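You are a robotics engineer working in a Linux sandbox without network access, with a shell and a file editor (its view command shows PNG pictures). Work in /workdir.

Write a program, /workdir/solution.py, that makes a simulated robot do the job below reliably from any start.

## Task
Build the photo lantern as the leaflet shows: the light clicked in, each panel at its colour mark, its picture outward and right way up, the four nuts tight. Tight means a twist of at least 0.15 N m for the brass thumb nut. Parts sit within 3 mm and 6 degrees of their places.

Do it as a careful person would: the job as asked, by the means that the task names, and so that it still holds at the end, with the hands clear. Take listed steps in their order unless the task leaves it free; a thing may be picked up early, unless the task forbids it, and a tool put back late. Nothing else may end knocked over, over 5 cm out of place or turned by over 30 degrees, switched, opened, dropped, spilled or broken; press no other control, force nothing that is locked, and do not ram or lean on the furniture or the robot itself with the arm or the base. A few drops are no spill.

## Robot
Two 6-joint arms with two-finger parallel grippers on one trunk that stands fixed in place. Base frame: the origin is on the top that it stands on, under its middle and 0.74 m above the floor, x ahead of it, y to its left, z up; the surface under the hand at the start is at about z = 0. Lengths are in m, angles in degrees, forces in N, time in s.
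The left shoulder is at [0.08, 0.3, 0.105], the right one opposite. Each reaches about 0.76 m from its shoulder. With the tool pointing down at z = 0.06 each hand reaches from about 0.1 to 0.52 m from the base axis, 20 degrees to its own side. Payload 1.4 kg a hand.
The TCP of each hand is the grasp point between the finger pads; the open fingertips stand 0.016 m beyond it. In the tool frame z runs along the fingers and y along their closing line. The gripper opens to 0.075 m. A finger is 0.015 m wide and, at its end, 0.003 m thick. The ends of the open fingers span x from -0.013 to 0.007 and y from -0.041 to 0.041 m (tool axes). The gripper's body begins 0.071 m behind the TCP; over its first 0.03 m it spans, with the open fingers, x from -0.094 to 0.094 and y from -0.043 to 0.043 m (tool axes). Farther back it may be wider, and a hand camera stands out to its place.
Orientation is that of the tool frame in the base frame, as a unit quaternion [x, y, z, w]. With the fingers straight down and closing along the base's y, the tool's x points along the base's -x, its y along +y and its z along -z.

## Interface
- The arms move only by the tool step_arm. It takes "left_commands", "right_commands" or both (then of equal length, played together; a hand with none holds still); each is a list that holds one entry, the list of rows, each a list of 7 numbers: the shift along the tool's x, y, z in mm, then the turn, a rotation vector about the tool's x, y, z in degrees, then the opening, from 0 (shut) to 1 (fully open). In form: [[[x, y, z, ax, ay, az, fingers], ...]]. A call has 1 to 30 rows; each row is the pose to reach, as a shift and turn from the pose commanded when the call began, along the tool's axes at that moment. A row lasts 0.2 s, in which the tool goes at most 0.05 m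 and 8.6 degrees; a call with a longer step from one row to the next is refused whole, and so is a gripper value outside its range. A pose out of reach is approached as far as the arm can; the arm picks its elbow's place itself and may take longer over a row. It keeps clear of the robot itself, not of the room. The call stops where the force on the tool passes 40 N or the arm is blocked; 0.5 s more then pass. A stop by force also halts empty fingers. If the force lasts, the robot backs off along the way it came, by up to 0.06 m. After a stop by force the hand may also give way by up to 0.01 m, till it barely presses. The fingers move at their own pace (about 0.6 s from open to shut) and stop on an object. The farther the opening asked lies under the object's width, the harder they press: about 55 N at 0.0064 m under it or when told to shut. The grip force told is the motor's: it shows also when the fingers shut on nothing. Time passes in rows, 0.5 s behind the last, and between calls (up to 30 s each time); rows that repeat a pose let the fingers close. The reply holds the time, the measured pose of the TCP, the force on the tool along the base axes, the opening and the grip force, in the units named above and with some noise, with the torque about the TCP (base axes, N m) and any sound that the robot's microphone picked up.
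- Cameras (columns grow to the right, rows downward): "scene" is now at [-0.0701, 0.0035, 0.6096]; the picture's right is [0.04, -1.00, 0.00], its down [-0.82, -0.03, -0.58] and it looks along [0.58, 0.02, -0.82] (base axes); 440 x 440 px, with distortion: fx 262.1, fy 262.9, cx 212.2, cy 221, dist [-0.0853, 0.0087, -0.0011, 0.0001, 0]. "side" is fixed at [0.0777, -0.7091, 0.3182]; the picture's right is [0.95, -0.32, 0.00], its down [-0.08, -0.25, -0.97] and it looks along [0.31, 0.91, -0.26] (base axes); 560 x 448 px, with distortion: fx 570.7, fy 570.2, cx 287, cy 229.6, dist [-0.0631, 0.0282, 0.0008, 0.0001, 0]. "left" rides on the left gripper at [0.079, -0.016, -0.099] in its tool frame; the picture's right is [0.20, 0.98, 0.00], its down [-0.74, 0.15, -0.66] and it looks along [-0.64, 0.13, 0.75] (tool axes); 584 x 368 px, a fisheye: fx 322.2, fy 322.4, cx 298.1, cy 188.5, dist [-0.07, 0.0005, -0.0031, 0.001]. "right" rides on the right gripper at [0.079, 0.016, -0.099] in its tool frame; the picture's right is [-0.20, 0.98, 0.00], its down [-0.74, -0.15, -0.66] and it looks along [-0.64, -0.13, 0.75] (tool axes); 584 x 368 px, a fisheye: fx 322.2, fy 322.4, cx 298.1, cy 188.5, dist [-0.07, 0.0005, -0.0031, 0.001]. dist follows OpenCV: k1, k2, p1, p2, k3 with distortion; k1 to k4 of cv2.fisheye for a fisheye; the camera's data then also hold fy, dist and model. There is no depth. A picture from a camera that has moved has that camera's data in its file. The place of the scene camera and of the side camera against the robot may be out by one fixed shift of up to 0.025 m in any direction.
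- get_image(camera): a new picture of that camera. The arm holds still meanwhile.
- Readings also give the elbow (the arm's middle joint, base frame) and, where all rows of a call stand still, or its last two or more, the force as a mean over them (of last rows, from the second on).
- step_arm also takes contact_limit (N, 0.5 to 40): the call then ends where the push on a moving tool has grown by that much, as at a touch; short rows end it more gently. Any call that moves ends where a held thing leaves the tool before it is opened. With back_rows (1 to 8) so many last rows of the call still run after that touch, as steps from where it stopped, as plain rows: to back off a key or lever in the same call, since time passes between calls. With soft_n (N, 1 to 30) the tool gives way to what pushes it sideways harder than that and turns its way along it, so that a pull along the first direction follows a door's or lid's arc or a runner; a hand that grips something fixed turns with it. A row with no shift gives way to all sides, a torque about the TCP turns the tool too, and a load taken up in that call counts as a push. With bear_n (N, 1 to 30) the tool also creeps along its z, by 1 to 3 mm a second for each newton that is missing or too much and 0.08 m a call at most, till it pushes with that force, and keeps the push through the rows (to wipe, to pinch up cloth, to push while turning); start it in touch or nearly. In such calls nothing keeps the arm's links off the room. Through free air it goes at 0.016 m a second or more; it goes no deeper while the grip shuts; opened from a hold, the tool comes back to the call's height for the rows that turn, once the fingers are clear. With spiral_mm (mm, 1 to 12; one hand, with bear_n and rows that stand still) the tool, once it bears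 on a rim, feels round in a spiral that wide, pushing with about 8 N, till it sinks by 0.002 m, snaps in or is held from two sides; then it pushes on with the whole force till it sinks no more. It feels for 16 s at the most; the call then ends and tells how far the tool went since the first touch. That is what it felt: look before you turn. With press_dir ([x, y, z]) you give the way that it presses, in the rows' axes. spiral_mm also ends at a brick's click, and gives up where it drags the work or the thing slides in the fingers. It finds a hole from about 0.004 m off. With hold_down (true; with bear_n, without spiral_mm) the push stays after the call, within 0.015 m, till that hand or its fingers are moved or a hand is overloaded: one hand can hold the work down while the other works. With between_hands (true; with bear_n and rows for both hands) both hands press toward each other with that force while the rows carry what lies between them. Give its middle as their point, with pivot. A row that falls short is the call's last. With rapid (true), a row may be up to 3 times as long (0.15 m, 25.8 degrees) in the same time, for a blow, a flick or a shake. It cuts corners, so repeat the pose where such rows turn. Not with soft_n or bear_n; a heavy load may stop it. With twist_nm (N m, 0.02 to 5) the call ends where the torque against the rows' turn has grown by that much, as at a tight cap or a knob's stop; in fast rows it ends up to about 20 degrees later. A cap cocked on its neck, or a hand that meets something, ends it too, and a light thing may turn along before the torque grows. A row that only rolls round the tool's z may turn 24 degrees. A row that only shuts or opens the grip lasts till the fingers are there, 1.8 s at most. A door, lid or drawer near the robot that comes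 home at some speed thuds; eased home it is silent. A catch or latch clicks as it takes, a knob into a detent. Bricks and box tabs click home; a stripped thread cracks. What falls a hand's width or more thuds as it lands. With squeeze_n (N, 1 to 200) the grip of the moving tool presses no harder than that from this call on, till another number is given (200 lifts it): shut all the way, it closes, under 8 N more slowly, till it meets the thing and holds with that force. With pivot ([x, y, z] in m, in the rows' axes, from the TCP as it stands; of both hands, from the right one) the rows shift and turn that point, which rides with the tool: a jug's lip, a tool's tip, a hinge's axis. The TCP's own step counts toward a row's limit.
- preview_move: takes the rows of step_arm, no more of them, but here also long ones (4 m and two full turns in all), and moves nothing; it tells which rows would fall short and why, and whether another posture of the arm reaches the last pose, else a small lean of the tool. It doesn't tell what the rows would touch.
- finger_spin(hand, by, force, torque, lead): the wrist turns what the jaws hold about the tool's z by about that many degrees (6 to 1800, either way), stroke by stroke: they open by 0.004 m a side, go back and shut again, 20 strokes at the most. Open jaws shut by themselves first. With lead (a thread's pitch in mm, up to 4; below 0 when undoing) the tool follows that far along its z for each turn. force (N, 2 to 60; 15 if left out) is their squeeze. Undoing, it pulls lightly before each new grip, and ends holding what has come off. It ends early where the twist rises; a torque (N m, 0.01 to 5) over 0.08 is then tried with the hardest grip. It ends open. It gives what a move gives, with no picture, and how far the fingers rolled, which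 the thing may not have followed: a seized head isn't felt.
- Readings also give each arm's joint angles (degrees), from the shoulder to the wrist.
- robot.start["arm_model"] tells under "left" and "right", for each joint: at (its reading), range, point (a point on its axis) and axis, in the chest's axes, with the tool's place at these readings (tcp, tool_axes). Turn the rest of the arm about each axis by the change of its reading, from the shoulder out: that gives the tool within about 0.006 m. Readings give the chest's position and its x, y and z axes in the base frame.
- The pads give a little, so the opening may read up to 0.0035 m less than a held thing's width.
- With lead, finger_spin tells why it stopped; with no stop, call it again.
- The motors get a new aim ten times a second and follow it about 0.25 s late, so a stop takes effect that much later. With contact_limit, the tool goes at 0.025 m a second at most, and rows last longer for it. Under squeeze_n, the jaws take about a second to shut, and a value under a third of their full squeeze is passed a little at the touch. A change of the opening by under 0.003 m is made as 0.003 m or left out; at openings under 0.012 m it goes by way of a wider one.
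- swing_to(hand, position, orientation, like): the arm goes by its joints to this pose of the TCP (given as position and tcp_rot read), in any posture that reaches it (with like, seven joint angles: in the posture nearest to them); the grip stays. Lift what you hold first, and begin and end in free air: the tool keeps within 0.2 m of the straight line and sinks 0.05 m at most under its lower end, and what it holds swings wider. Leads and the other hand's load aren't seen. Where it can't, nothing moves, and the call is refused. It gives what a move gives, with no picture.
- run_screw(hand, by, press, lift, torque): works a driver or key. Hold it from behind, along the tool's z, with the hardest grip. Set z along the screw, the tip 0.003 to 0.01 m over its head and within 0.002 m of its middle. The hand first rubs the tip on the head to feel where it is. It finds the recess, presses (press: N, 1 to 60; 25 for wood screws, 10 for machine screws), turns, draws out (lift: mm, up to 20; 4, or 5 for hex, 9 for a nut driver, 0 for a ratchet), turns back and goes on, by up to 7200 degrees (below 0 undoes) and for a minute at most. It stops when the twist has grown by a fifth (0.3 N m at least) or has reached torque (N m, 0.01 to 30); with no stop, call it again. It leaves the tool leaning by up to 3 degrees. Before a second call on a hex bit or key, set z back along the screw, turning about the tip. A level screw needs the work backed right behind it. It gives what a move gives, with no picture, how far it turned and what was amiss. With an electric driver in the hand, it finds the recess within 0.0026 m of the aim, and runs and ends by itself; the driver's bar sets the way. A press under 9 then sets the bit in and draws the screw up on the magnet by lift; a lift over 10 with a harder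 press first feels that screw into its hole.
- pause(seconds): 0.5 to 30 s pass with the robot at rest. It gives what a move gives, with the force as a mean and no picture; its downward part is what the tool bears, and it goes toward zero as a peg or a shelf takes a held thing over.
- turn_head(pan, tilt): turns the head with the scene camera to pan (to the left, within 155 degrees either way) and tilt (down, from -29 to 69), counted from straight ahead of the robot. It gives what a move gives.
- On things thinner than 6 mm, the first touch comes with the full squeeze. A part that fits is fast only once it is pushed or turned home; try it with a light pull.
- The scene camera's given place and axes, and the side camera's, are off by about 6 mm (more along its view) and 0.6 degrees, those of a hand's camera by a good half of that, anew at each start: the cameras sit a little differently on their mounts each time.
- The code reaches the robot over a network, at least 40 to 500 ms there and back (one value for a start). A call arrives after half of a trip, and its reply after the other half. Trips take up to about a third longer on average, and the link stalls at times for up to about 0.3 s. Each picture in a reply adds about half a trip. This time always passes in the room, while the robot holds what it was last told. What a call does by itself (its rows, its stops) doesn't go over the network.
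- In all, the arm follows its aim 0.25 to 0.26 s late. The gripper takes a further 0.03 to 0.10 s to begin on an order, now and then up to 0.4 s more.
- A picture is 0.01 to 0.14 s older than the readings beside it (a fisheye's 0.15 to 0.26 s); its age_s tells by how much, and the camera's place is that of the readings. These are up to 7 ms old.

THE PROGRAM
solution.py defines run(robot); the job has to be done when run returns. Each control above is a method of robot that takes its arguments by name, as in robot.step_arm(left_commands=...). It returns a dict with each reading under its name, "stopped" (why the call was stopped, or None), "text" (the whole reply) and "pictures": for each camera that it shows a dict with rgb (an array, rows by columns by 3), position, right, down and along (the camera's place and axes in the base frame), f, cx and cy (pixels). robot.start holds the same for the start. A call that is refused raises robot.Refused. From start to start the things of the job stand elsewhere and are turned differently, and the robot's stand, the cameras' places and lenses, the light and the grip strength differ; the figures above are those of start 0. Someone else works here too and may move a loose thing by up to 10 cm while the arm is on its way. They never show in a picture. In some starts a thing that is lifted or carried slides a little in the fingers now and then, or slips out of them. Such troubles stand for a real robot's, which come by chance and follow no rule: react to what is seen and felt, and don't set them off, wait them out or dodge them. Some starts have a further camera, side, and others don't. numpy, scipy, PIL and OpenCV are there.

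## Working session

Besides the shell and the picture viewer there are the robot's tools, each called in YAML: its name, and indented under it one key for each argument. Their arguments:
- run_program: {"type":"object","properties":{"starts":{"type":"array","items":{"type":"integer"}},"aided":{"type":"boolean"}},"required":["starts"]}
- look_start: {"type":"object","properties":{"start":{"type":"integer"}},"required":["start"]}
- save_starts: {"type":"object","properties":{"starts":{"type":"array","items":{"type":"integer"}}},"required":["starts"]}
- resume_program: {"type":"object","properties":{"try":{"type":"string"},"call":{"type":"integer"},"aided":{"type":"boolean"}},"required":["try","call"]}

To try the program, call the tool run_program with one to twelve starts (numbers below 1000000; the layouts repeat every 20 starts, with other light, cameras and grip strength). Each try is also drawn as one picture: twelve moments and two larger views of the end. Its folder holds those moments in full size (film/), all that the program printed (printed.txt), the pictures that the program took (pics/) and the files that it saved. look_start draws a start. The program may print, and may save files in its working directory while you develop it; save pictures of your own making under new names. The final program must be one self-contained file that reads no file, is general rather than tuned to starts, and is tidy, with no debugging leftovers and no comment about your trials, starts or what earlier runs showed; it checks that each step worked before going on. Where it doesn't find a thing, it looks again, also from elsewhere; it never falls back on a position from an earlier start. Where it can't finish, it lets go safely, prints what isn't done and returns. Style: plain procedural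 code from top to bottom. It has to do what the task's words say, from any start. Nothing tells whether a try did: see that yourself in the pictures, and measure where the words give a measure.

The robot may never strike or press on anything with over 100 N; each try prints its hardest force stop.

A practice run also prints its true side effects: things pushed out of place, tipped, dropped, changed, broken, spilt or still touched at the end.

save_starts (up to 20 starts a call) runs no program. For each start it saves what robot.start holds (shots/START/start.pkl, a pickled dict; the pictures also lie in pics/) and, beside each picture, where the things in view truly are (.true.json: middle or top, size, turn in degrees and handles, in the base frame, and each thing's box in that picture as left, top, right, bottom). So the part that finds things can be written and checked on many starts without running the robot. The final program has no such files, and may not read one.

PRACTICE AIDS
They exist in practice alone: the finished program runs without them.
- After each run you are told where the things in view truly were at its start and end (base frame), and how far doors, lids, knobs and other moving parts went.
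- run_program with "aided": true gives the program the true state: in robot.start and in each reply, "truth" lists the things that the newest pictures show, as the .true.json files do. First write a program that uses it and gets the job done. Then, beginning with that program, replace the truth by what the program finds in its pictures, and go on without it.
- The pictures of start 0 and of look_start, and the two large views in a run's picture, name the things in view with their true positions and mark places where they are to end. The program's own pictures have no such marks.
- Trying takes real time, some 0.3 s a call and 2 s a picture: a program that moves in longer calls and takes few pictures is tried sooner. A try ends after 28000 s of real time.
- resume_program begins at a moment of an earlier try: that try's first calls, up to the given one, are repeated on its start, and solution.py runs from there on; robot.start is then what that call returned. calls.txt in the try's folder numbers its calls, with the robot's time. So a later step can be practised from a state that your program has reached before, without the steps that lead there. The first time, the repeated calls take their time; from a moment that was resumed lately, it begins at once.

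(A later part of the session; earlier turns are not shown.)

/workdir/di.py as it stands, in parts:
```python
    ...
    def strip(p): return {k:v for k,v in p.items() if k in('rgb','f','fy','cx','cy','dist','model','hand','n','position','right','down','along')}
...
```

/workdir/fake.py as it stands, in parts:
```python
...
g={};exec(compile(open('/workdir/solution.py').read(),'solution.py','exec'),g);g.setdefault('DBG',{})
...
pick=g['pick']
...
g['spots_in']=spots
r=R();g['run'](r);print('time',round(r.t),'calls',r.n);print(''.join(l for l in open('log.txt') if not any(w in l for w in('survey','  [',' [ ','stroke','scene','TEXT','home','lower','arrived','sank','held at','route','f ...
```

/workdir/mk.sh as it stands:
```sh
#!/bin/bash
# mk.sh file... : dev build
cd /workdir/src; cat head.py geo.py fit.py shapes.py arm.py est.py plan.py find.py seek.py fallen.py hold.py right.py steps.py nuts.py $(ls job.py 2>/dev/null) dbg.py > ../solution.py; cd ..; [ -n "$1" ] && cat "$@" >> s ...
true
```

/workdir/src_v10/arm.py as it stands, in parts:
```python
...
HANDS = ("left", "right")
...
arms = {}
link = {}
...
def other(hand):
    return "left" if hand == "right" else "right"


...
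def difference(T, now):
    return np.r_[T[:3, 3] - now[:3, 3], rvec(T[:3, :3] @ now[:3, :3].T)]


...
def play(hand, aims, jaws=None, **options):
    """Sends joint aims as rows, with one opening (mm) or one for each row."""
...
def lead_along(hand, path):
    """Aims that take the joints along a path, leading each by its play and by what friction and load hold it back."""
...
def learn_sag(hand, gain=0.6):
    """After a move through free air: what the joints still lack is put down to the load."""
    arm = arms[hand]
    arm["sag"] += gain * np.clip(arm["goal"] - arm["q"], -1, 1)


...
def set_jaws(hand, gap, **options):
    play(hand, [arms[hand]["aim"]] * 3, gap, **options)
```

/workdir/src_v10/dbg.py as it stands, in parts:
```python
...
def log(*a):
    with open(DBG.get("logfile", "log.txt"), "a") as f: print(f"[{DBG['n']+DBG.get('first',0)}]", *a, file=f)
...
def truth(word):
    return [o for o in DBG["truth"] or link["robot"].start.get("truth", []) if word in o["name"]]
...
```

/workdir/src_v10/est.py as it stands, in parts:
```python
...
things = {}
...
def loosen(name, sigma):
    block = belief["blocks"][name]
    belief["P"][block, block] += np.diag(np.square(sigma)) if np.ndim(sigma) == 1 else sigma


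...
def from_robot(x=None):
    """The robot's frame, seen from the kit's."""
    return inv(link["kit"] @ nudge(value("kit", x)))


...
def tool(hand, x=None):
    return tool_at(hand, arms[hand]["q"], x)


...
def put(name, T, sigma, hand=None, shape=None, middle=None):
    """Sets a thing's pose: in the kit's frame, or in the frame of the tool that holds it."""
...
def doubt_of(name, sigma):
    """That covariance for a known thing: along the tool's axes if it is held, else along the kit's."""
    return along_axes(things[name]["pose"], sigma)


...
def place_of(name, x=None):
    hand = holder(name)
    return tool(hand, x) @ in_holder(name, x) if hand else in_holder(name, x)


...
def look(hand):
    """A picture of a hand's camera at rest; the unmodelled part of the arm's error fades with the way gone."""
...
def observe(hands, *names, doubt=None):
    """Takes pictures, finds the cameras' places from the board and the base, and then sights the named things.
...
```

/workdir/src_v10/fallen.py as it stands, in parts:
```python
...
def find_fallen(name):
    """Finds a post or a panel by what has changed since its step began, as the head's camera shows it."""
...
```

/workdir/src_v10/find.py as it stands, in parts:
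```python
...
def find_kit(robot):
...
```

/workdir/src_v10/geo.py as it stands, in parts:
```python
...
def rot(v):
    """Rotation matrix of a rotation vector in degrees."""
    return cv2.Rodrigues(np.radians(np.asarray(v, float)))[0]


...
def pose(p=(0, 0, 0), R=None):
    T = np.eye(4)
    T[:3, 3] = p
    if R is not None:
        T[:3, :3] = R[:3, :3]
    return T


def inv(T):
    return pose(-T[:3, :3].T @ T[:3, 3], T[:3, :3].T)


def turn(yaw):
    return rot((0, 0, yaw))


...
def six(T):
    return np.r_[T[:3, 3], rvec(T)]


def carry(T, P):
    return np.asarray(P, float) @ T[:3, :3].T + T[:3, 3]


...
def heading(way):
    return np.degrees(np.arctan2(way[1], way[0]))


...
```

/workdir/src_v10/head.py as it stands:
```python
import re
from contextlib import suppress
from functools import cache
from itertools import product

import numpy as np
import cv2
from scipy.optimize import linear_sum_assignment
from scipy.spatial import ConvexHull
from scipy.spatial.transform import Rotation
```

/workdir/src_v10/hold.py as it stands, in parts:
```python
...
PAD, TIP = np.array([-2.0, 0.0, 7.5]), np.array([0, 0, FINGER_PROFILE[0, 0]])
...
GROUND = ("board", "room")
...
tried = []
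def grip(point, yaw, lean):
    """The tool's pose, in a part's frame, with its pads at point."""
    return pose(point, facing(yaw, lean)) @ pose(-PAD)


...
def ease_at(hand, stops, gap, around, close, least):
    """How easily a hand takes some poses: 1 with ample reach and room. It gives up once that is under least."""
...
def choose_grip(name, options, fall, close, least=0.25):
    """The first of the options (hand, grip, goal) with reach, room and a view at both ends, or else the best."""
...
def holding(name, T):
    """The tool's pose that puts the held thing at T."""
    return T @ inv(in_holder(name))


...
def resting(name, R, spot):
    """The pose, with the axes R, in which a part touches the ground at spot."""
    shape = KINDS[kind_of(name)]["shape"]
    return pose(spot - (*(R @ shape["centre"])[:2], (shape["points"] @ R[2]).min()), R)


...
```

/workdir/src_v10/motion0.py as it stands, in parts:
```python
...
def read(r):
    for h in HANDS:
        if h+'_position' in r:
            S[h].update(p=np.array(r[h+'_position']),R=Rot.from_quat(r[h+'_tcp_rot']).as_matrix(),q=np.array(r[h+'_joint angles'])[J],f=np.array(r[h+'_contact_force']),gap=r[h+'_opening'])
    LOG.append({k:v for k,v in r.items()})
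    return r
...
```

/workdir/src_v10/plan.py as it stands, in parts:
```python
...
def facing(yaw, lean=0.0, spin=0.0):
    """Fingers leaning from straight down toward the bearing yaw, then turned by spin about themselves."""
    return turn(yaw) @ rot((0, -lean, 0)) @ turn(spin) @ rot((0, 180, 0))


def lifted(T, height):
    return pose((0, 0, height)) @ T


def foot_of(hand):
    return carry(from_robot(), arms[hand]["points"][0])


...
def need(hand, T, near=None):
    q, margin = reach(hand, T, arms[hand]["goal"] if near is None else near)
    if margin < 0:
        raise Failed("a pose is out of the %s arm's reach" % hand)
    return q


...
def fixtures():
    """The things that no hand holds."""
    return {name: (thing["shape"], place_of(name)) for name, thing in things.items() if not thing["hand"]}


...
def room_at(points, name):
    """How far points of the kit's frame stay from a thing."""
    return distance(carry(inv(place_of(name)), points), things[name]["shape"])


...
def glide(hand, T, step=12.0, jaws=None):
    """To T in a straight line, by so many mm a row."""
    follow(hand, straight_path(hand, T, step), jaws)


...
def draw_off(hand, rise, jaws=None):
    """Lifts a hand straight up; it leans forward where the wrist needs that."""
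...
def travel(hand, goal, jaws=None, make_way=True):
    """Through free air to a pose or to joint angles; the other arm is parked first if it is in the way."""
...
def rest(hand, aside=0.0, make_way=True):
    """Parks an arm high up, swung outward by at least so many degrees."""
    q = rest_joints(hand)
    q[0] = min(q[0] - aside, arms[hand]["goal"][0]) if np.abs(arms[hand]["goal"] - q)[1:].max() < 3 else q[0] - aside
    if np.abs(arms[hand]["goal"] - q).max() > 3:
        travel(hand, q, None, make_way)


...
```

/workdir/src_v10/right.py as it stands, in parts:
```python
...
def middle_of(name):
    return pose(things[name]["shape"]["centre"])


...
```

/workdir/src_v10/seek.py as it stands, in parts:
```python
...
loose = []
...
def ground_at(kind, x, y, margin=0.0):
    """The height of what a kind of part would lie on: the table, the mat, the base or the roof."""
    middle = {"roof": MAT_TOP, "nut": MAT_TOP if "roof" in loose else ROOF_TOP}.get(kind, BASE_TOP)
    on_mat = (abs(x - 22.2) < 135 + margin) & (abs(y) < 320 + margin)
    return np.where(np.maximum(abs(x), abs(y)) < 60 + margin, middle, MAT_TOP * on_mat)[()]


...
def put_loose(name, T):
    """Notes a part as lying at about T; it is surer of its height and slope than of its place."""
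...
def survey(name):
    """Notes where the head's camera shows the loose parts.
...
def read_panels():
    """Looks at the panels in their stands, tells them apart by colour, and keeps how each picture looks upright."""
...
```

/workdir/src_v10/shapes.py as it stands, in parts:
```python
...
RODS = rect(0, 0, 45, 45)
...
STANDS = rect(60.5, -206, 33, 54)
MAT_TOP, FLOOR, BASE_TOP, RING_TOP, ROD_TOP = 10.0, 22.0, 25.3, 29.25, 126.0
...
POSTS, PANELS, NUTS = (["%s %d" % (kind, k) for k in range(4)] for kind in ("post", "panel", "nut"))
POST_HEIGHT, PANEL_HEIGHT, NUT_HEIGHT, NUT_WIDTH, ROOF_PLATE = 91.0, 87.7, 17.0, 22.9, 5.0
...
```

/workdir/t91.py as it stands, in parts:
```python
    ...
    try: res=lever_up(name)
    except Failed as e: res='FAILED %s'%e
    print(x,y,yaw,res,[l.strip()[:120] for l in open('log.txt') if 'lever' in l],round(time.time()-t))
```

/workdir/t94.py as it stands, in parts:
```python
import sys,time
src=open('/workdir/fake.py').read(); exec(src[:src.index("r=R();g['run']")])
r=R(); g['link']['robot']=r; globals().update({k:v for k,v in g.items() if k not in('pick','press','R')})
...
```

```bash
cd /workdir; for s in 1 7; do echo == $s; grep -E "FOUND|PINCH|down|GAP|DRAG|dragged|LEVER|pushed|arc|FAILED|not seen|Trace|Error" runs/033_start$s/log.txt | cut -c1-190; done
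```

```text
== 1
[83] FOUND [([-37.0, 143.0, 12.0], 90, -90.0)] [ -38.41  142.28   11.34  127.33    0.52 -126.93]
[83] PINCH 1 12 1.0 [1, 1, 6]
[92] down [ 0.9   2.02  2.89  0.12 -0.16  0.24] [-1.   0.   5.5] [([-37.0, 144.0, 12.0], 90, -90.0)]
[95] GAP 0.0 [([-18.0, 159.0, 12.0], 90, -95.0)]
[98] GAP 0.0 [([-18.0, 159.0, 12.0], 90, -95.0)]
[104] FOUND [([-18.0, 159.0, 12.0], 90, -95.0)] [ -20.54  157.69   11.52 -124.26    5.55  125.2 ]
[104] DRAG 3
[111] down [ 7.99 -2.91  6.13 -0.68 -2.1   0.31] [-0.3 -0.5  5.3] [([-18.0, 159.0, 12.0], 90, -95.0)]
[113] dragged [ -6.36 -42.6    0.  ] [ 5.04  4.87  3.93  1.64 -1.9  -0.05] [0.7 3.  1.7] [([-20.0, 152.0, 12.0], 90, -95.0)]
[146] FOUND [([-20.0, 152.0, 12.0], 90, -95.0)] [-20.59 150.92  11.35   4.31  90.78  -4.18]
[146] LEVER 24 25 5 60 12 -0.44007696367008564 [-1, 15] 76.8
[149] FOUND [([-20.0, 152.0, 12.0], 90, -95.0)] [-19.06 150.57  11.37   4.51  90.93  -4.34]
[149] LEVER 24 4 4 70 12 0.2686734957773367 [-1, 25] 76.8
[158] down [ 0.74 -0.89  4.17 -0.06  0.03 -0.13] [-2.2  1.4  7.2] [([-20.0, 151.0, 11.0], 90, -95.0)]
[160] pushed [ 7.99  9.83  5.52  3.03 -2.76  1.14] [0.5 3.4 3.4] [([-19.0, 147.0, 11.0], 90, -96.0)]
[162] arc [0.96 0.35 0.04] [-0.6  0.1 -0.4] [([-19.0, 146.0, 12.0], 90, -96.0)]
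[164] arc [ 0.93 -0.52  0.24] [-0.2 -0.5  0.1] [([-19.0, 146.0, 12.0], 90, -96.0)]
[166] arc [ 0.42 -1.05 -2.11] [-0.3  1.3 -0.5] [([-19.0, 146.0, 12.0], 90, -96.0)]
[168] arc [ 1.51 -1.45 -1.55] [-0.2  0.9  0.2] [([-19.0, 146.0, 12.0], 90, -96.0)]
[170] arc [-0.72  0.16 -2.71] [ 0.3 -0.3 -0.3] [([-19.0, 146.0, 12.0], 90, -96.0)]
[172] GAP 0.0 [([-19.0, 146.0, 12.0], 90, -96.0)]
[178] FOUND [([-19.0, 147.0, 12.0], 90, -96.0)] [-20.33 145.51  11.38   4.75  90.15  -4.71]
== 7
[86] FOUND [([-38.0, 148.0, 14.0], 90, -89.0)] [-38.94 147.69  13.27   2.07  91.12   4.48]
[86] PINCH 1 200 1.0 [-1, -1, 6]
[97] down [-0.23 -0.94  2.67 -0.22 -0.07 -0.18] [-0.9 -0.1  6.3] [([-38.0, 148.0, 14.0], 90, -89.0)]
[99] GAP 0.0 [([-25.0, 156.0, 15.0], 90, -92.0)]
[101] GAP 0.0 [([-25.0, 156.0, 15.0], 90, -92.0)]
[137] FOUND [([-24.0, 156.0, 15.0], 90, -92.0)] [-26.71 156.37  13.84   4.82  91.04   2.4 ]
[137] DRAG 4
[146] down [-0.06 -0.73  4.92 -0.14 -0.05 -0.15] [-1.   0.4  5.2] [([-24.0, 156.0, 14.0], 90, -92.0)]
[148] dragged [  1.56 -41.1    0.  ] [-2.62  8.04  2.15  2.11  0.09 -0.22] [0.3 2.3 1.3] [([-23.0, 140.0, 12.0], 90, -91.0)]
[152] FOUND [([-23.0, 140.0, 12.0], 90, -91.0)] [-24.61 114.43  11.17   1.22  90.74  -1.93]
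[152] LEVER 24 6 4 68 6 0.9451962207036545 [-1, 25] 76.8
[155] not seen
[159] down [ 0.65 -0.49  5.97 -0.33 -0.06  0.01] [-1.2  0.4  6.8] [([-23.0, 140.0, 11.0], 90, -91.0)]
[161] pushed [ 0.2  11.51  5.22  3.03 -0.84  0.5 ] [-1.6  1.9  4.4] [([-22.0, 133.0, 11.0], 90, -92.0)]
[163] arc [2.   1.99 0.43] [ 1.1 -1.5  0.4] [([-22.0, 133.0, 12.0], 90, -92.0)]
[166] arc [0.7  0.13 1.29] [ 1.  -0.2 -0.4] [([-22.0, 133.0, 12.0], 90, -92.0)]
[168] arc [ 0.43  0.49 -0.58] [-1.5  0.4 -0.3] [([-22.0, 133.0, 12.0], 90, -92.0)]
[170] arc [-0.21  0.59 -0.65] [-0.6 -0.3 -0.4] [([-22.0, 133.0, 12.0], 90, -92.0)]
[172] arc [-0.62  0.36 -0.72] [-0.9  0.9 -0.8] [([-22.0, 133.0, 12.0], 90, -92.0)]
[174] GAP 0.0 [([-22.0, 133.0, 12.0], 90, -92.0)]
[179] FOUND [([-22.0, 133.0, 12.0], 90, -92.0)] [-23.   128.63  11.25   2.55  90.14  -1.1 ]
[179] LEVER 24 15 4 68 10 0.25256822306890203 [-1, 25] 76.8
[186] down [-0.19 -0.2   3.21 -0.18  0.2   0.2 ] [-1.9  0.   4.4] [([-22.0, 133.0, 12.0], 90, -92.0)]
[188] pushed [-1.24 30.89  1.97  7.43 -0.22  2.45] [-4.1  9.9 11.1] [([-22.0, 133.0, 12.0], 90, -92.0)]
[190] arc [ 0.2   3.51 -0.73] [ 0.   0.4 -0.1] [([-21.0, 119.0, 12.0], 90, -89.0)]
[192] arc [ 0.03  1.76 -0.28] [-0.2  0.2  0.3] [([-21.0, 119.0, 12.0], 90, -89.0)]
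[194] arc [-0.18  1.21 -0.16] [0.3 1.1 0.6] [([-21.0, 119.0, 12.0], 90, -89.0)]
[196] arc [-0.76  1.29 -1.03] [-1.1  0.6 -0.3] [([-21.0, 119.0, 12.0], 90, -89.0)]
[198] arc [-0.88  1.3  -1.25] [-0.2  0.5 -0.3] [([-21.0, 119.0, 12.0], 90, -89.0)]
[200] GAP 0.0 [([-21.0, 119.0, 12.0], 90, -89.0)]
[205] FOUND [([-21.0, 119.0, 12.0], 90, -89.0)] [-23.83 118.62  11.33  -0.36  90.78   0.33]
```

```bash
cd /workdir && grep -n "^STANDS\|^PINS\|^BOUNDS\|^OPEN\|MAT_TOP.*=" src/shapes.py src/arm.py src/geo.py src/est.py src/find.py src/head.py | head; sed -n '/^def put(/,/^def /p;/^def loosen/,/^def /p;/^def observe/,/^def /p' src/est.py | head -70; sed -n '/^def inspect/,/^def find_loose/p' src/seek.py; sed -n '/^def fit_panel/,/^def fit_roof/p' src/steps.py | head -40
```

```text
src/shapes.py:6:PINS = rect(93, 185, 31, 35)
src/shapes.py:7:STANDS = rect(60.5, -206, 33, 54)
src/shapes.py:8:MAT_TOP, FLOOR, BASE_TOP, RING_TOP, ROD_TOP = 10.0, 22.0, 25.3, 29.25, 126.0
src/arm.py:12:OPEN = 75.0
src/est.py:7:BOUNDS = ("room", "robot")
def loosen(name, sigma):
    block = belief["blocks"][name]
    belief["P"][block, block] += np.diag(np.square(sigma)) if np.ndim(sigma) == 1 else sigma


def value(name, x=None):
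def put(name, T, sigma, hand=None, shape=None, middle=None):
    """Sets a thing's pose: in the kit's frame, or in the frame of the tool that holds it."""
    thing = things.setdefault(name, {"middle": np.zeros(3)})
    thing.update(pose=T, hand=hand)
    if shape is not None:
        thing["shape"] = shape
    if middle is not None:
        thing["middle"] = np.array(middle, float)
    reset_block(name, sigma)


def holder(name):
def observe(hands, *names, doubt=None):
    """Takes pictures, finds the cameras' places from the board and the base, and then sights the named things.

    The first of them may have moved by doubt; tells how well that one was seen."""
    pics = [look(hand) for hand in hands]
    for name in ("board", "base"):
        for pic in pics:
            sight([pic], name)
    for name in names[1:]:
        sight(pics, name)
    return sight(pics, names[0], doubt) if names else None


def inspect(name, poses, least=0.55):
    """Looks closely whether a part lies in one of these poses, and notes the first unless another fits clearly better.

    No other part may be taken for it."""
    put_loose(name, poses[0])
    shape = things[name]["shape"]
    target = carry(poses[0], shape["centre"])
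    for hand in nearest_hands(target):
        rest(other(hand))
        if not go_and_watch(hand, target, [name], (), np.array([135, 165, 205, 255, 315]) + shape["radius"]):
            continue
        pic = look(hand)
        sight([pic], "board")
        blockers = all_but(blockers_for(hand), name)
        shares = []
        DBG["mute"] = True  #DBG
        for T in poses:
            put_loose(name, T)
            shares.append(match([(pic, blockers)], name)[0])
        DBG["mute"] = False  #DBG
        best = 0 if shares[0] > max(shares) - (0.04 if tried else 0.08) else np.argmax(shares)
        log("   inspect", name, best, shares[0], np.sort(shares)[::-1][:4])  #DBG
        put_loose(name, poses[best])
        if max(shares) > least and sight([pic], name, doubt_of(name, (2, 2, 3, 8, 8, 1))):
            middle = carry(place_of(name), [shape["centre"]])
            return all(room_at(middle, part) > 0 for part in things if part not in (name, *loose, *BOUNDS))
        put_loose(name, poses[0])
    return False


def view_from(hand, target, aside=0.0):
    """A picture of the table round target from a hand's camera, with the kit's pose in it; None if out of reach."""
    rest(other(hand))
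    for lean, away in ((12, 270), (25, 290), (40, 310), (55, 330)):
        try:
            travel(hand, view_pose(hand, target, facing(bearing(hand, target) + aside, lean), away), OPEN)
        except Failed:
            continue
        pic = look(hand)
        sight([pic], "board")
        return pic, inv(tool(hand) @ mount_of(hand))


def find_loose(name):
def fit_panel(name, goal):
    """One corner goes into its slot first, well short of the slot's back; pushed there, it lets the other in."""
    things[name]["goal"] = goal
    entry = POST_TOP - BASE_TOP
    posts = slots_for(goal)[0]
    if things[name].get("fallen"):
        options = [(hand, grip((0, 0, PANEL_HEIGHT - 16), yaw, lean), goal)
                   for lean in (30, 36, 42, 48, 55) for hand in HANDS for yaw in (90, -90)]
        right_up(name, options, entry + CARRY, ("base", *posts))
    elif not holder(name):
        take_panel(name, goal, entry + CARRY, posts)
    hand = holder(name)
    bring(name, on_base(goal), entry, posts)
    near = -np.sign(in_holder(name)[2, 1])
    corner = np.array([0, near * 38.4, 0])

    def tilted(inward, height, tilt):
        at_corner = pose(corner + (0, -near * inward, height), rot((-near * tilt, 0, 0)))
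        return slots_for(goal)[1] @ at_corner @ pose(-corner)

    for attempt in range(5):
        depth = sink(name, lambda: tilted(1.3, 0, 4.5), [corner, -corner], [(0.3, 0.9), (0.6, 9)], 4.5, posts)
        if depth < 2.5 and attempt:
            wiggle(name, tilted(1.3, -4.5, 4.5), (2.5, 0.5, 0), 0)
            depth = -off_goal(name, tilted(1.3, 0, 4.5), corner)[2]
        if depth > 2.5:
            glide(hand, holding(name, tilted(-1.5, -5, 4.5)), 1)
            log("   pushed", difference(place_of(name), tilted(0, -5, 4.5)), arms[hand]["force"])  #DBG
            follow(hand, [need(hand, holding(name, tilted(-1.5, -5 - k * 0.5, 4.5 - k * 0.5))) for k in range(1, 10)])
            for spin in (0, 2, 3.5):
                if spin:
                    wiggle(name, tilted(-1.5, -7, 0), (0.5, 1, 0), spin, corner)
                depth = -off_goal(name, tilted(0, 0, 0), -corner)[2]
                log("   second", spin, depth, difference(place_of(name), tilted(0, 0, 0)), arms[hand]["force"])  #DBG
                if depth > 5:
                    break
            if depth > 5:
                break
        back_off(name, tilted(1.3, 0, 4.5))
        for post in posts:
```

```bash
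cd /workdir && cat > src/exp45.py <<'E'
LEV=dict(press=1.0,push=7,top=80,roll=55,gap=24)
# The upright faces of the board's frame and stands: the foot of each, with x outward, and how far along it can be used.
WALLS = [(pose(R=turn(yaw)) @ pose((67.9, 0, MAT_TOP)), 50) for yaw in range(0, 360, 90)]
WALLS += [(pose((x, y, MAT_TOP), turn(yaw)) @ pose((8, 0, 0)), 16) for x, y in STANDS for yaw in (0, 180)]


def flush_with(name, wall, half):
    """For a flat panel: a point behind its edge that is farthest from a wall, its length, and its pose at the wall."""
    T = inv(wall) @ place_of(name) @ middle_of(name)
    k = 1 + np.abs(T[0, 1:3]).argmax()
    way, length = T[:3, k] * np.sign(T[0, k]), (76.8, PANEL_HEIGHT)[k - 1]
    hinge = wall @ pose((0, np.clip(T[1, 3], -half, half), 0))
    flush = hinge @ pose((length / 2, 0, 1.5), turn(-heading(way)) @ T[:3, :3]) @ inv(middle_of(name))
    return carry(wall, (T[:3, 3] + way * (length / 2 + 9)) * (1, 1, 0)), length, hinge, flush


def lever_path(name, wall, half, side, lean):
    """The tool's poses, with their openings, that push a flat panel to a wall and tip it up there.

    The finger next to the wall presses on its edge; then the other comes under it, and takes it over."""
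    start, length, hinge, _ = flush_with(name, wall, half)

    def stance(slope, radius, roll, gap, under=False):
        out, R = rot((0, roll, 0))[:, 0], rot((0, roll, 0)) @ facing(90 * side, lean)
        tip = rot((0, -slope, 0))[:, 0] * radius + out * (-gap / 2 if under else gap / 2 + 2.8)
        return hinge @ pose(tip + (slope / 30, 0, 0.6 + lean / 11 - LEV['press']), R) @ pose(-TIP), gap

    top,roll,gap,r=LEV['top'],LEV['roll'],LEV['gap'],length-LEV['push']
    path = [stance(slope, r, 6 + 0.35 * slope, 0) for slope in range(0, 65, 5)]
    path += [stance(68+(top-68)*k, r, 28+(roll-38)*k, gap) for k in (0,.33,.67,1)]
    path += [stance(top, length+d, roll-e, gap) for d,e in ((-2,6),(2,3),(5,0))]
    path += [stance(top-17, length-14, roll+(107-top-roll)*k, gap-14*k*k, True) for k in (.2,.4,.6,.8,1)]
    return [(pose(start - carry(hinge, (r, 0, 0))) @ path[0][0], 0), *path]


def lever_up(name):
    """Takes a panel that lies flat by tipping it up against a wall, or brings it to one; False if there is no way."""
    start, points = place_of(name), things[name]["shape"]["points"]
    around, best = {key: part for key, part in fixtures().items() if key not in (name, *GROUND)}, (0.3, None)
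    for wall, half in WALLS:
        flush = flush_with(name, wall, half)[3]
        swept = np.linspace(carry(start, points), carry(flush, points), 8).reshape(-1, 3) + (0, 0, 3)
        nearness = 1 - np.linalg.norm(swept[-len(points):] - swept[:len(points)], axis=1).max() / 200
        if nearness < 0.4 or min(room_at(swept, key) for key in (*around, "board")) < -2.5:
            continue
        for hand, lean, side in product(HANDS, (8, 16, 24), (1, -1)):
            path = lever_path(name, wall, half, side, lean)
            stops = [lifted(path[0][0], 30), *(path[n][0] for n in (0, 1, 13, 20, -1))]
            score = nearness * (1 - lean / 100)
            if score > best[0] and room_at(carry(stops[1], [TIP + (0, 0, -4)]), "board") > 2:
                score *= ease_at(hand, stops, 12, around, (), best[0] / score)
                best = max(best, (score, (hand, (wall, half, side, lean))), key=lambda pair: pair[0])
    log("LEVER", best[0], best[1] and (best[1][0], best[1][1][0][:2, 3], best[1][1][2:]))
    if best[1] is None:
        return False
    hand, way = best[1]
    doubt = doubt_of(name, (2, 2, 0.3, 0.3, 0.3, 2))
    rest(other(hand), 40)
    travel(hand, lifted(lever_path(name, *way)[0][0], 30), 0)
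    loosen(name, doubt)
    observe([hand], name, doubt=doubt * 4)
    poses, gaps = zip(*lever_path(name, *way))
    _, length, hinge, flush = flush_with(name, *way[:2])
    glide(hand, lifted(poses[0], 10), 6)
    learn_sag(hand, 0.8)
    glide(hand, poses[0], 2)
    log('down',difference(tool(hand),poses[0]),arms[hand]['force'],ptruth())
    glide(hand, poses[1], 3)
    look(hand); log('pushed',difference(tool(hand),poses[1]),arms[hand]['force'],ptruth(),carry(flush,things[name]['shape']['centre']))
    for a,b in ((2,6),(6,14),(14,15),(15,18),(18,21),(21,26)):
        path=[]
        for T in poses[a:b]: path.append(need(hand,T,path[-1] if path else None))
        play(hand,lead_along(hand,path+path[-1:]),[*gaps[a:b],gaps[b-1]]); look(hand); log('arc',b,difference(tool(hand),poses[b-1]),arms[hand]['force'],ptruth())
    set_jaws(hand,0); look(hand); log('GAP',arms[hand]['gap'],ptruth())
    if arms[hand]['gap']>.4:
        T=tool(hand); draw_off(hand,28); look(hand); log('GAP up',arms[hand]['gap'],ptruth())
        glide(hand,pose(hinge[:3,0]*8+(0,0,2))@T,4); glide(hand,pose(hinge[:3,0]*35-(0,0,18))@T,4)
        set_jaws(hand,40); glide(hand,pose(hinge[:3,0]*65)@T,6)
    draw_off(hand,40)
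    return flush
def ptruth(): return [((carry(from_robot(),np.array(o['centre'])*1000)).round().tolist(),o.get('tilt'),o.get('yaw')) for o in truth('green')]
def main(robot):
    find_kit(robot); loose.extend(["light","roof",*NUTS]); read_panels(); name=PANELS[2]
    link["before"]=(survey(name)[0],place_of(name))
    hand,G,_=choose_grip(name,[('right',grip((0,0,PANEL_HEIGHT-16),yaw,24),lifted(place_of(name),30)) for yaw in (90,-90)],20,())
    pick(hand,name,G)
    if foot_of('left')[0]>-250: spot,yaw=np.array([10.,125,MAT_TOP]),10
    else: spot,yaw=np.array([4.,-122,MAT_TOP]),0
    T=pose(spot,turn(yaw)@place_of(name)[:3,:3]@rot((0,22*np.sign(-place_of(name)[0,0]),0)))
    travel(hand,holding(name,lifted(T,25))); glide(hand,holding(name,lifted(T,3)),5); set_jaws(hand,40); draw_off(hand,90); del things[name]
    for v in VARIANTS:
        LEV.update(v); log('VARIANT',v)
        try:
            if not find_fallen(name): log('not found'); break
            log('FOUND',ptruth(),six(place_of(name)@middle_of(name)))
            if abs(place_of(name)[2,0])<.99 or lever_up(name) is False: break
        except Failed as e:
            log('FAILED',e)
            for h in HANDS: draw_off(h,50)
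VARIANTS=[{},{},dict(press=2,push=9)]
E
./mk.sh src/exp45.py; cat > t95.py <<'E'
import sys,time
src=open('/workdir/fake.py').read(); exec(src[:src.index("r=R();g['run']")])
r=R(); g['link']['robot']=r; globals().update({k:v for k,v in g.items() if k not in('pick','press','R')})
g['ptruth']=lambda:0
find_kit(r); read_panels()
for k,(x,y) in enumerate(RODS): put(POSTS[k],pose((x,y,FLOOR)),np.ones(6)*.1)
for n,p in (('roof',(-60,250)),('nut 0',(-129,-100)),('nut 1',(-129,-228)),('nut 2',(-56,-272))): put_loose(n,pose((*p,10)))
name=PANELS[2]
import copy; keep=copy.deepcopy((arms,belief,things,r.T,r.q,r.a))
for x,y,yaw in [(-23,-112,90),(-40,-122,0),(-35,125,10),(-50,-140,30),(-40,-190,10),(-60,-170,50),(115,0,20),(0,130,40)]:
    c=copy.deepcopy(keep); [(d.clear(),d.update(e)) for d,e in zip((arms,belief,things,r.T,r.q,r.a),c)]; tried.clear(); open('log.txt','w')
    put_loose(name,resting(name,turn(yaw)@rot((0,90,0)),np.array([x,y,ground_at('panel',x,y)]))); t=time.time()
    try: res=lever_up(name) is not False
    except Failed as e: res='FAILED %s'%e
    print(x,y,yaw,res,[l.strip()[:120] for l in open('log.txt') if 'LEVER' in l],round(time.time()-t))
E
for l in 8 1; do OMP_NUM_THREADS=1 python3 t95.py $l 1 > /tmp/s$l.txt 2>&1 & done; wait; tail -n 9 /tmp/s8.txt /tmp/s1.txt
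```

```text
==> /tmp/s8.txt <==
-23 -112 90 True ["[0] LEVER 0.6285482394144191 ('left', array([  19.5, -152. ]), (1, 8))"] 1
-40 -122 0 True ["[0] LEVER 0.8234082146349908 ('left', array([  19.5, -152. ]), (1, 8))"] 1
-35 125 10 True ["[0] LEVER 0.3975740840720555 ('left', array([ 0. , 67.9]), (-1, 8))"] 0
-50 -140 30 True ["[0] LEVER 0.6742296400397007 ('left', array([  19.5, -152. ]), (1, 8))"] 1
-40 -190 10 True ["[0] LEVER 0.749073126876715 ('right', array([  19.5, -152. ]), (-1, 8))"] 0
-60 -170 50 True ["[0] LEVER 0.5521159787187491 ('right', array([  19.5, -152. ]), (-1, 8))"] 1
115 0 20 False ['[0] LEVER 0.3 None'] 0
0 130 40 True ["[0] LEVER 0.6065176227945622 ('left', array([ 0. , 67.9]), (-1, 8))"] 0

==> /tmp/s1.txt <==
-23 -112 90 True ["[0] LEVER 0.6285637160810699 ('left', array([  19.5, -152. ]), (1, 8))"] 1
-40 -122 0 True ["[0] LEVER 0.8234082146349908 ('left', array([  19.5, -152. ]), (1, 8))"] 1
-35 125 10 True ["[0] LEVER 0.3975785148139414 ('left', array([ 0. , 67.9]), (-1, 8))"] 0
-50 -140 30 True ["[0] LEVER 0.6742296400397007 ('left', array([  19.5, -152. ]), (1, 8))"] 0
-40 -190 10 True ["[0] LEVER 0.6839363332352615 ('left', array([  19.5, -152. ]), (1, 16))"] 1
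-60 -170 50 True ["[0] LEVER 0.5521159787187491 ('right', array([  19.5, -152. ]), (-1, 8))"] 1
115 0 20 False ['[0] LEVER 0.3 None'] 0
0 130 40 True ["[0] LEVER 0.6065211181580975 ('left', array([ 0. , 67.9]), (-1, 8))"] 0
```

run_program:
  starts: [1,8]
  aided: true

```text
start 1: the program ran to its end; ended at 206 s after 124 calls; force stops 0; side effects: none; picture: runs/034_start1/film.png
truly, at the start (base frame, m): lantern post middle [0.407, 0.18, 0.056], turned -90.0 degrees; red lantern panel middle [0.375, -0.23, 0.054], turned -90.0 degrees; lantern post middle [0.345, 0.18, 0.056], turned -90.0 degrees; yellow lantern panel middle [0.309, -0.122, 0.054], turned -90.0 degrees; lantern post middle [0.407, 0.25, 0.056], turned -90.0 degrees; green lantern panel middle [0.309, -0.23, 0.054], turned -90.0 degrees; lantern post middle [0.345, 0.25, 0.056], turned -90.0 degrees; blue lantern panel middle [0.375, -0.122, 0.054], turned -90.0 degrees; lantern roof middle [0.239, 0.308, 0.028], turned -66.0 degrees; lantern puck light middle [0.393, -0.022, 0.023], turned -101.0 degrees; brass thumb nut middle [0.232, -0.075, 0.019], turned 100.0 degrees; brass thumb nut middle [0.209, -0.173, 0.019], turned 111.0 degrees; brass thumb nut middle [0.129, -0.197, 0.009], turned 71.0 degrees; brass thumb nut middle [0.217, -0.254, 0.019], turned -90.0 degrees; lantern base middle [0.283, 0.03, 0.068], turned -90.0 degrees; lantern kit board middle [0.305, 0.03, 0.013], turned -90.0 degrees
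truly, at the end (base frame, m): lantern post middle [0.407, 0.18, 0.056], turned -90.0 degrees; red lantern panel middle [0.375, -0.23, 0.054], turned -90.0 degrees; lantern post middle [0.345, 0.18, 0.056], turned -90.0 degrees; yellow lantern panel middle [0.309, -0.122, 0.054], turned -90.0 degrees; lantern post middle [0.407, 0.25, 0.056], turned -90.0 degrees; green lantern panel middle [0.224, 0.173, 0.012], turned -80.0 degrees; lantern post middle [0.345, 0.25, 0.056], turned -90.0 degrees; blue lantern panel middle [0.375, -0.122, 0.054], turned -90.0 degrees; lantern roof middle [0.239, 0.308, 0.028], turned -66.0 degrees; lantern puck light middle [0.393, -0.022, 0.023], turned -101.0 degrees; brass thumb nut middle [0.232, -0.075, 0.019], turned 100.0 degrees; brass thumb nut middle [0.209, -0.173, 0.019], turned 111.0 degrees; brass thumb nut middle [0.129, -0.197, 0.009], turned 71.0 degrees; brass thumb nut middle [0.217, -0.254, 0.019], turned -90.0 degrees; lantern base middle [0.283, 0.03, 0.068], turned -90.0 degrees; lantern kit board middle [0.305, 0.03, 0.013], turned -90.0 degrees

start 8: the program ran to its end; ended at 325 s after 222 calls; force stops 0; side effects: none; picture: runs/034_start8/film.png
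truly, at the start (base frame, m): lantern post middle [0.457, 0.23, 0.056], turned -90.0 degrees; red lantern panel middle [0.425, -0.18, 0.054], turned -90.0 degrees; lantern post middle [0.395, 0.23, 0.056], turned -90.0 degrees; yellow lantern panel middle [0.359, -0.072, 0.054], turned -90.0 degrees; lantern post middle [0.457, 0.3, 0.056], turned -90.0 degrees; green lantern panel middle [0.359, -0.18, 0.054], turned -90.0 degrees; lantern post middle [0.395, 0.3, 0.056], turned -90.0 degrees; blue lantern panel middle [0.425, -0.072, 0.054], turned -90.0 degrees; lantern roof middle [0.245, 0.322, 0.028], turned -153.0 degrees; lantern puck light middle [0.467, 0.037, 0.023], turned 25.0 degrees; brass thumb nut middle [0.204, -0.02, 0.011], turned -98.0 degrees; brass thumb nut middle [0.174, -0.085, 0.009], turned 48.0 degrees; brass thumb nut middle [0.204, -0.148, 0.011], turned -98.0 degrees; brass thumb nut middle [0.277, -0.192, 0.019], turned 149.0 degrees; lantern base middle [0.333, 0.08, 0.068], turned -90.0 degrees; lantern kit board middle [0.355, 0.08, 0.013], turned -90.0 degrees
truly, at the end (base frame, m): lantern post middle [0.457, 0.23, 0.056], turned -90.0 degrees; red lantern panel middle [0.428, -0.18, 0.054], turned -90.0 degrees; lantern post middle [0.395, 0.23, 0.056], turned -90.0 degrees; yellow lantern panel middle [0.362, -0.072, 0.054], turned -90.0 degrees; lantern post middle [0.457, 0.3, 0.056], turned -90.0 degrees; green lantern panel middle [0.308, -0.042, 0.012], turned -90.0 degrees; lantern post middle [0.395, 0.3, 0.056], turned -90.0 degrees; blue lantern panel middle [0.428, -0.072, 0.054], turned -90.0 degrees; lantern roof middle [0.245, 0.322, 0.028], turned -153.0 degrees; lantern puck light middle [0.467, 0.037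, 0.023], turned 25.0 degrees; brass thumb nut middle [0.204, -0.02, 0.011], turned -98.0 degrees; brass thumb nut middle [0.174, -0.085, 0.009], turned 48.0 degrees; brass thumb nut middle [0.204, -0.148, 0.011], turned -98.0 degrees; brass thumb nut middle [0.277, -0.192, 0.019], turned 149.0 degrees; lantern base middle [0.333, 0.079, 0.068], turned -90.0 degrees; lantern kit board middle [0.355, 0.08, 0.013], turned -90.0 degrees
```

```bash
cd /workdir; for s in 1 8; do echo == $s; grep -E "FOUND|down|GAP|LEVER|pushed|arc|FAILED|not found|Trace|Error" runs/034_start$s/log.txt | cut -c1-170; done
```

```text
== 1
[80] FOUND [([-37.0, 116.0, 12.0], 90, -80.0)] [ -37.96  116.12   11.27  119.83   10.7  -123.69]
[80] LEVER 0.7589739564861427 ('left', array([ 0. , 67.9]), (-1, 16))
[87] down [-1.69 -0.29  4.16 -0.01  0.27  0.09] [-0.4  1.2  5.8] [([-57.0, 145.0, 11.0], 90, -80.0)]
[89] pushed [-8.13 20.2   3.82  5.18  0.93 -0.08] [-1.   4.4  9.1] [([-56.0, 144.0, 11.0], 90, -80.0)] [-37.94 106.3   11.5 ]
[91] arc 6 [-3.09  3.06 -1.07  0.77  0.78  0.29] [ 0.1 -0.2 -1. ] [([-56.0, 143.0, 12.0], 90, -80.0)]
[93] arc 14 [-0.84  0.76  0.69  0.06  0.32  0.49] [ 0.7 -0.7 -0.1] [([-56.0, 143.0, 12.0], 90, -80.0)]
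[95] arc 15 [-0.57  0.87  1.24  0.12 -0.02  0.46] [-0.3  0.2 -0.2] [([-56.0, 143.0, 12.0], 90, -80.0)]
[97] arc 18 [-1.46  0.68  1.9  -0.02  0.01  0.5 ] [-0.3 -0.7  0.8] [([-56.0, 143.0, 12.0], 90, -80.0)]
[99] arc 21 [-1.    1.34  2.38  0.06 -0.13  0.34] [ 0.5 -0.6  0.3] [([-56.0, 143.0, 12.0], 90, -80.0)]
[101] arc 26 [-0.48 -0.58 -0.8   0.12  0.32  0.3 ] [-1.2 -0.2 -0.4] [([-56.0, 143.0, 12.0], 90, -80.0)]
[103] GAP 0.0 [([-56.0, 143.0, 12.0], 90, -80.0)]
[124] FOUND [([-56.0, 143.0, 12.0], 90, -80.0)] [ -55.93  143.28   11.34  120.98   10.51 -122.98]
[124] LEVER 0.3 None
== 8
[82] FOUND [([-43.0, -122.0, 12.0], 90, -89.0)] [ -43.   -122.59   11.34  125.7     1.15 -127.68]
[82] LEVER 0.8092804431197264 ('left', array([  19.5, -152. ]), (1, 8))
[90] down [-0.54 -0.97  1.92  0.2   0.02 -0.05] [ 0.2 -1.2  2.6] [([-43.0, -122.0, 12.0], 90, -89.0)]
[93] pushed [-5.94  3.07  1.83  0.25  1.79 -0.11] [-0.3  1.   0.1] [([-23.0, -124.0, 12.0], 90, -87.0)] [ -24.35 -136.     11.5 ]
[95] arc 6 [-1.23  2.35 -1.96  0.96  0.63 -0.35] [ 0.7 -0.2  0.1] [([-21.0, -121.0, 12.0], 90, -90.0)]
[98] arc 14 [ 0.77 -0.47 -0.34  0.11  0.21 -0.41] [ 0.9 -1.7 -0.1] [([-21.0, -121.0, 12.0], 90, -90.0)]
[101] arc 15 [-0.   -0.55 -1.61  0.23  0.4  -0.44] [ 1.4 -0.3  0.4] [([-21.0, -121.0, 12.0], 90, -90.0)]
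[104] arc 18 [ 0.08 -1.15 -0.51  0.51  0.5  -0.3 ] [ 0.5 -0.9  0. ] [([-21.0, -121.0, 12.0], 90, -90.0)]
[107] arc 21 [-0.07 -0.99 -1.11  0.54  0.61 -0.47] [-0.1 -0.3  0. ] [([-21.0, -121.0, 12.0], 90, -90.0)]
[110] arc 26 [ 0.49  0.91 -1.09  0.28  0.09 -0.25] [-2.   1.6 -0.9] [([-21.0, -121.0, 12.0], 90, -90.0)]
[113] GAP 0.0 [([-21.0, -121.0, 12.0], 90, -90.0)]
[137] FOUND [([-21.0, -121.0, 12.0], 90, -90.0)] [ -22.14 -121.79   11.38  127.26   -0.13 -127.26]
[137] LEVER 0.8536872408014321 ('left', array([  19.5, -152. ]), (1, 8))
[145] down [-0.89 -0.91  2.46  0.02  0.28  0.05] [0.5 0.5 3.6] [([-21.0, -121.0, 12.0], 90, -90.0)]
[148] pushed [-8.64  9.94  2.01  2.1   2.16 -0.27] [-2.1  2.2  2.3] [([-21.0, -121.0, 12.0], 90, -90.0)] [ -24.35 -136.     11.5 ]
[151] arc 6 [-1.26  1.75 -2.59  0.78  0.53 -0.18] [ 0.2 -0.1 -0.4] [([-21.0, -121.0, 12.0], 90, -90.0)]
[154] arc 14 [ 0.82  0.38 -1.09  0.54  0.33 -0.2 ] [-0.4  1.3 -1.3] [([-21.0, -121.0, 12.0], 90, -90.0)]
[157] arc 15 [-0.4  -1.27 -1.94  0.25  0.11 -0.36] [ 0.2 -1.5 -0.8] [([-21.0, -121.0, 12.0], 90, -90.0)]
[159] arc 18 [ 0.66 -1.44 -1.18  0.26  0.15 -0.31] [-0.1 -1.2  0.9] [([-21.0, -121.0, 12.0], 90, -90.0)]
[162] arc 21 [ 0.47 -0.64 -1.25  0.48  0.05 -0.46] [ 0.9  0.6 -0.5] [([-21.0, -121.0, 12.0], 90, -90.0)]
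[165] arc 26 [ 1.47  0.27 -0.72  0.13  0.19 -0.02] [-0.9  0.8 -0.9] [([-21.0, -121.0, 12.0], 90, -90.0)]
[168] GAP 0.0 [([-21.0, -121.0, 12.0], 90, -90.0)]
[190] FOUND [([-21.0, -122.0, 12.0], 90, -90.0)] [ -22.32 -121.82   11.39   -0.06   90.04   -0.11]
[190] LEVER 0.853968161607141 ('left', array([  19.5, -152. ]), (1, 8))
[198] down [-0.49 -0.64  3.41 -0.21  0.13 -0.02] [-0.4 -0.2  3.4] [([-21.0, -122.0, 12.0], 90, -90.0)]
[200] pushed [-10.61  10.41   3.35   1.78   2.53   0.21] [-2.4  1.1  1.3] [([-21.0, -122.0, 12.0], 90, -90.0)] [ -24.35 -136.     11.5 ]
[203] arc 6 [-2.66  2.6  -3.66  0.77  0.79  0.14] [0.7 0.2 0.7] [([-21.0, -122.0, 12.0], 90, -90.0)]
[206] arc 14 [-1.21 -0.38 -1.67  0.17  0.32 -0.12] [-0.4 -1.   0. ] [([-21.0, -122.0, 12.0], 90, -90.0)]
[209] arc 15 [-1.12 -0.75 -0.95  0.16  0.28 -0.22] [ 0.8 -0.4  0.7] [([-21.0, -122.0, 12.0], 90, -90.0)]
[212] arc 18 [-1.14 -0.82 -1.54  0.04  0.1  -0.44] [ 0.4 -0.8  0.7] [([-21.0, -122.0, 12.0], 90, -90.0)]
[215] arc 21 [-0.68 -1.05  0.52 -0.02  0.22 -0.02] [ 0.3 -0.1  0.1] [([-21.0, -122.0, 12.0], 90, -90.0)]
[218] arc 26 [-0.19  1.29 -1.25 -0.09  0.39  0.02] [-0.6  1.4 -1.1] [([-21.0, -122.0, 12.0], 90, -90.0)]
[221] GAP 0.0 [([-21.0, -122.0, 12.0], 90, -90.0)]
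```

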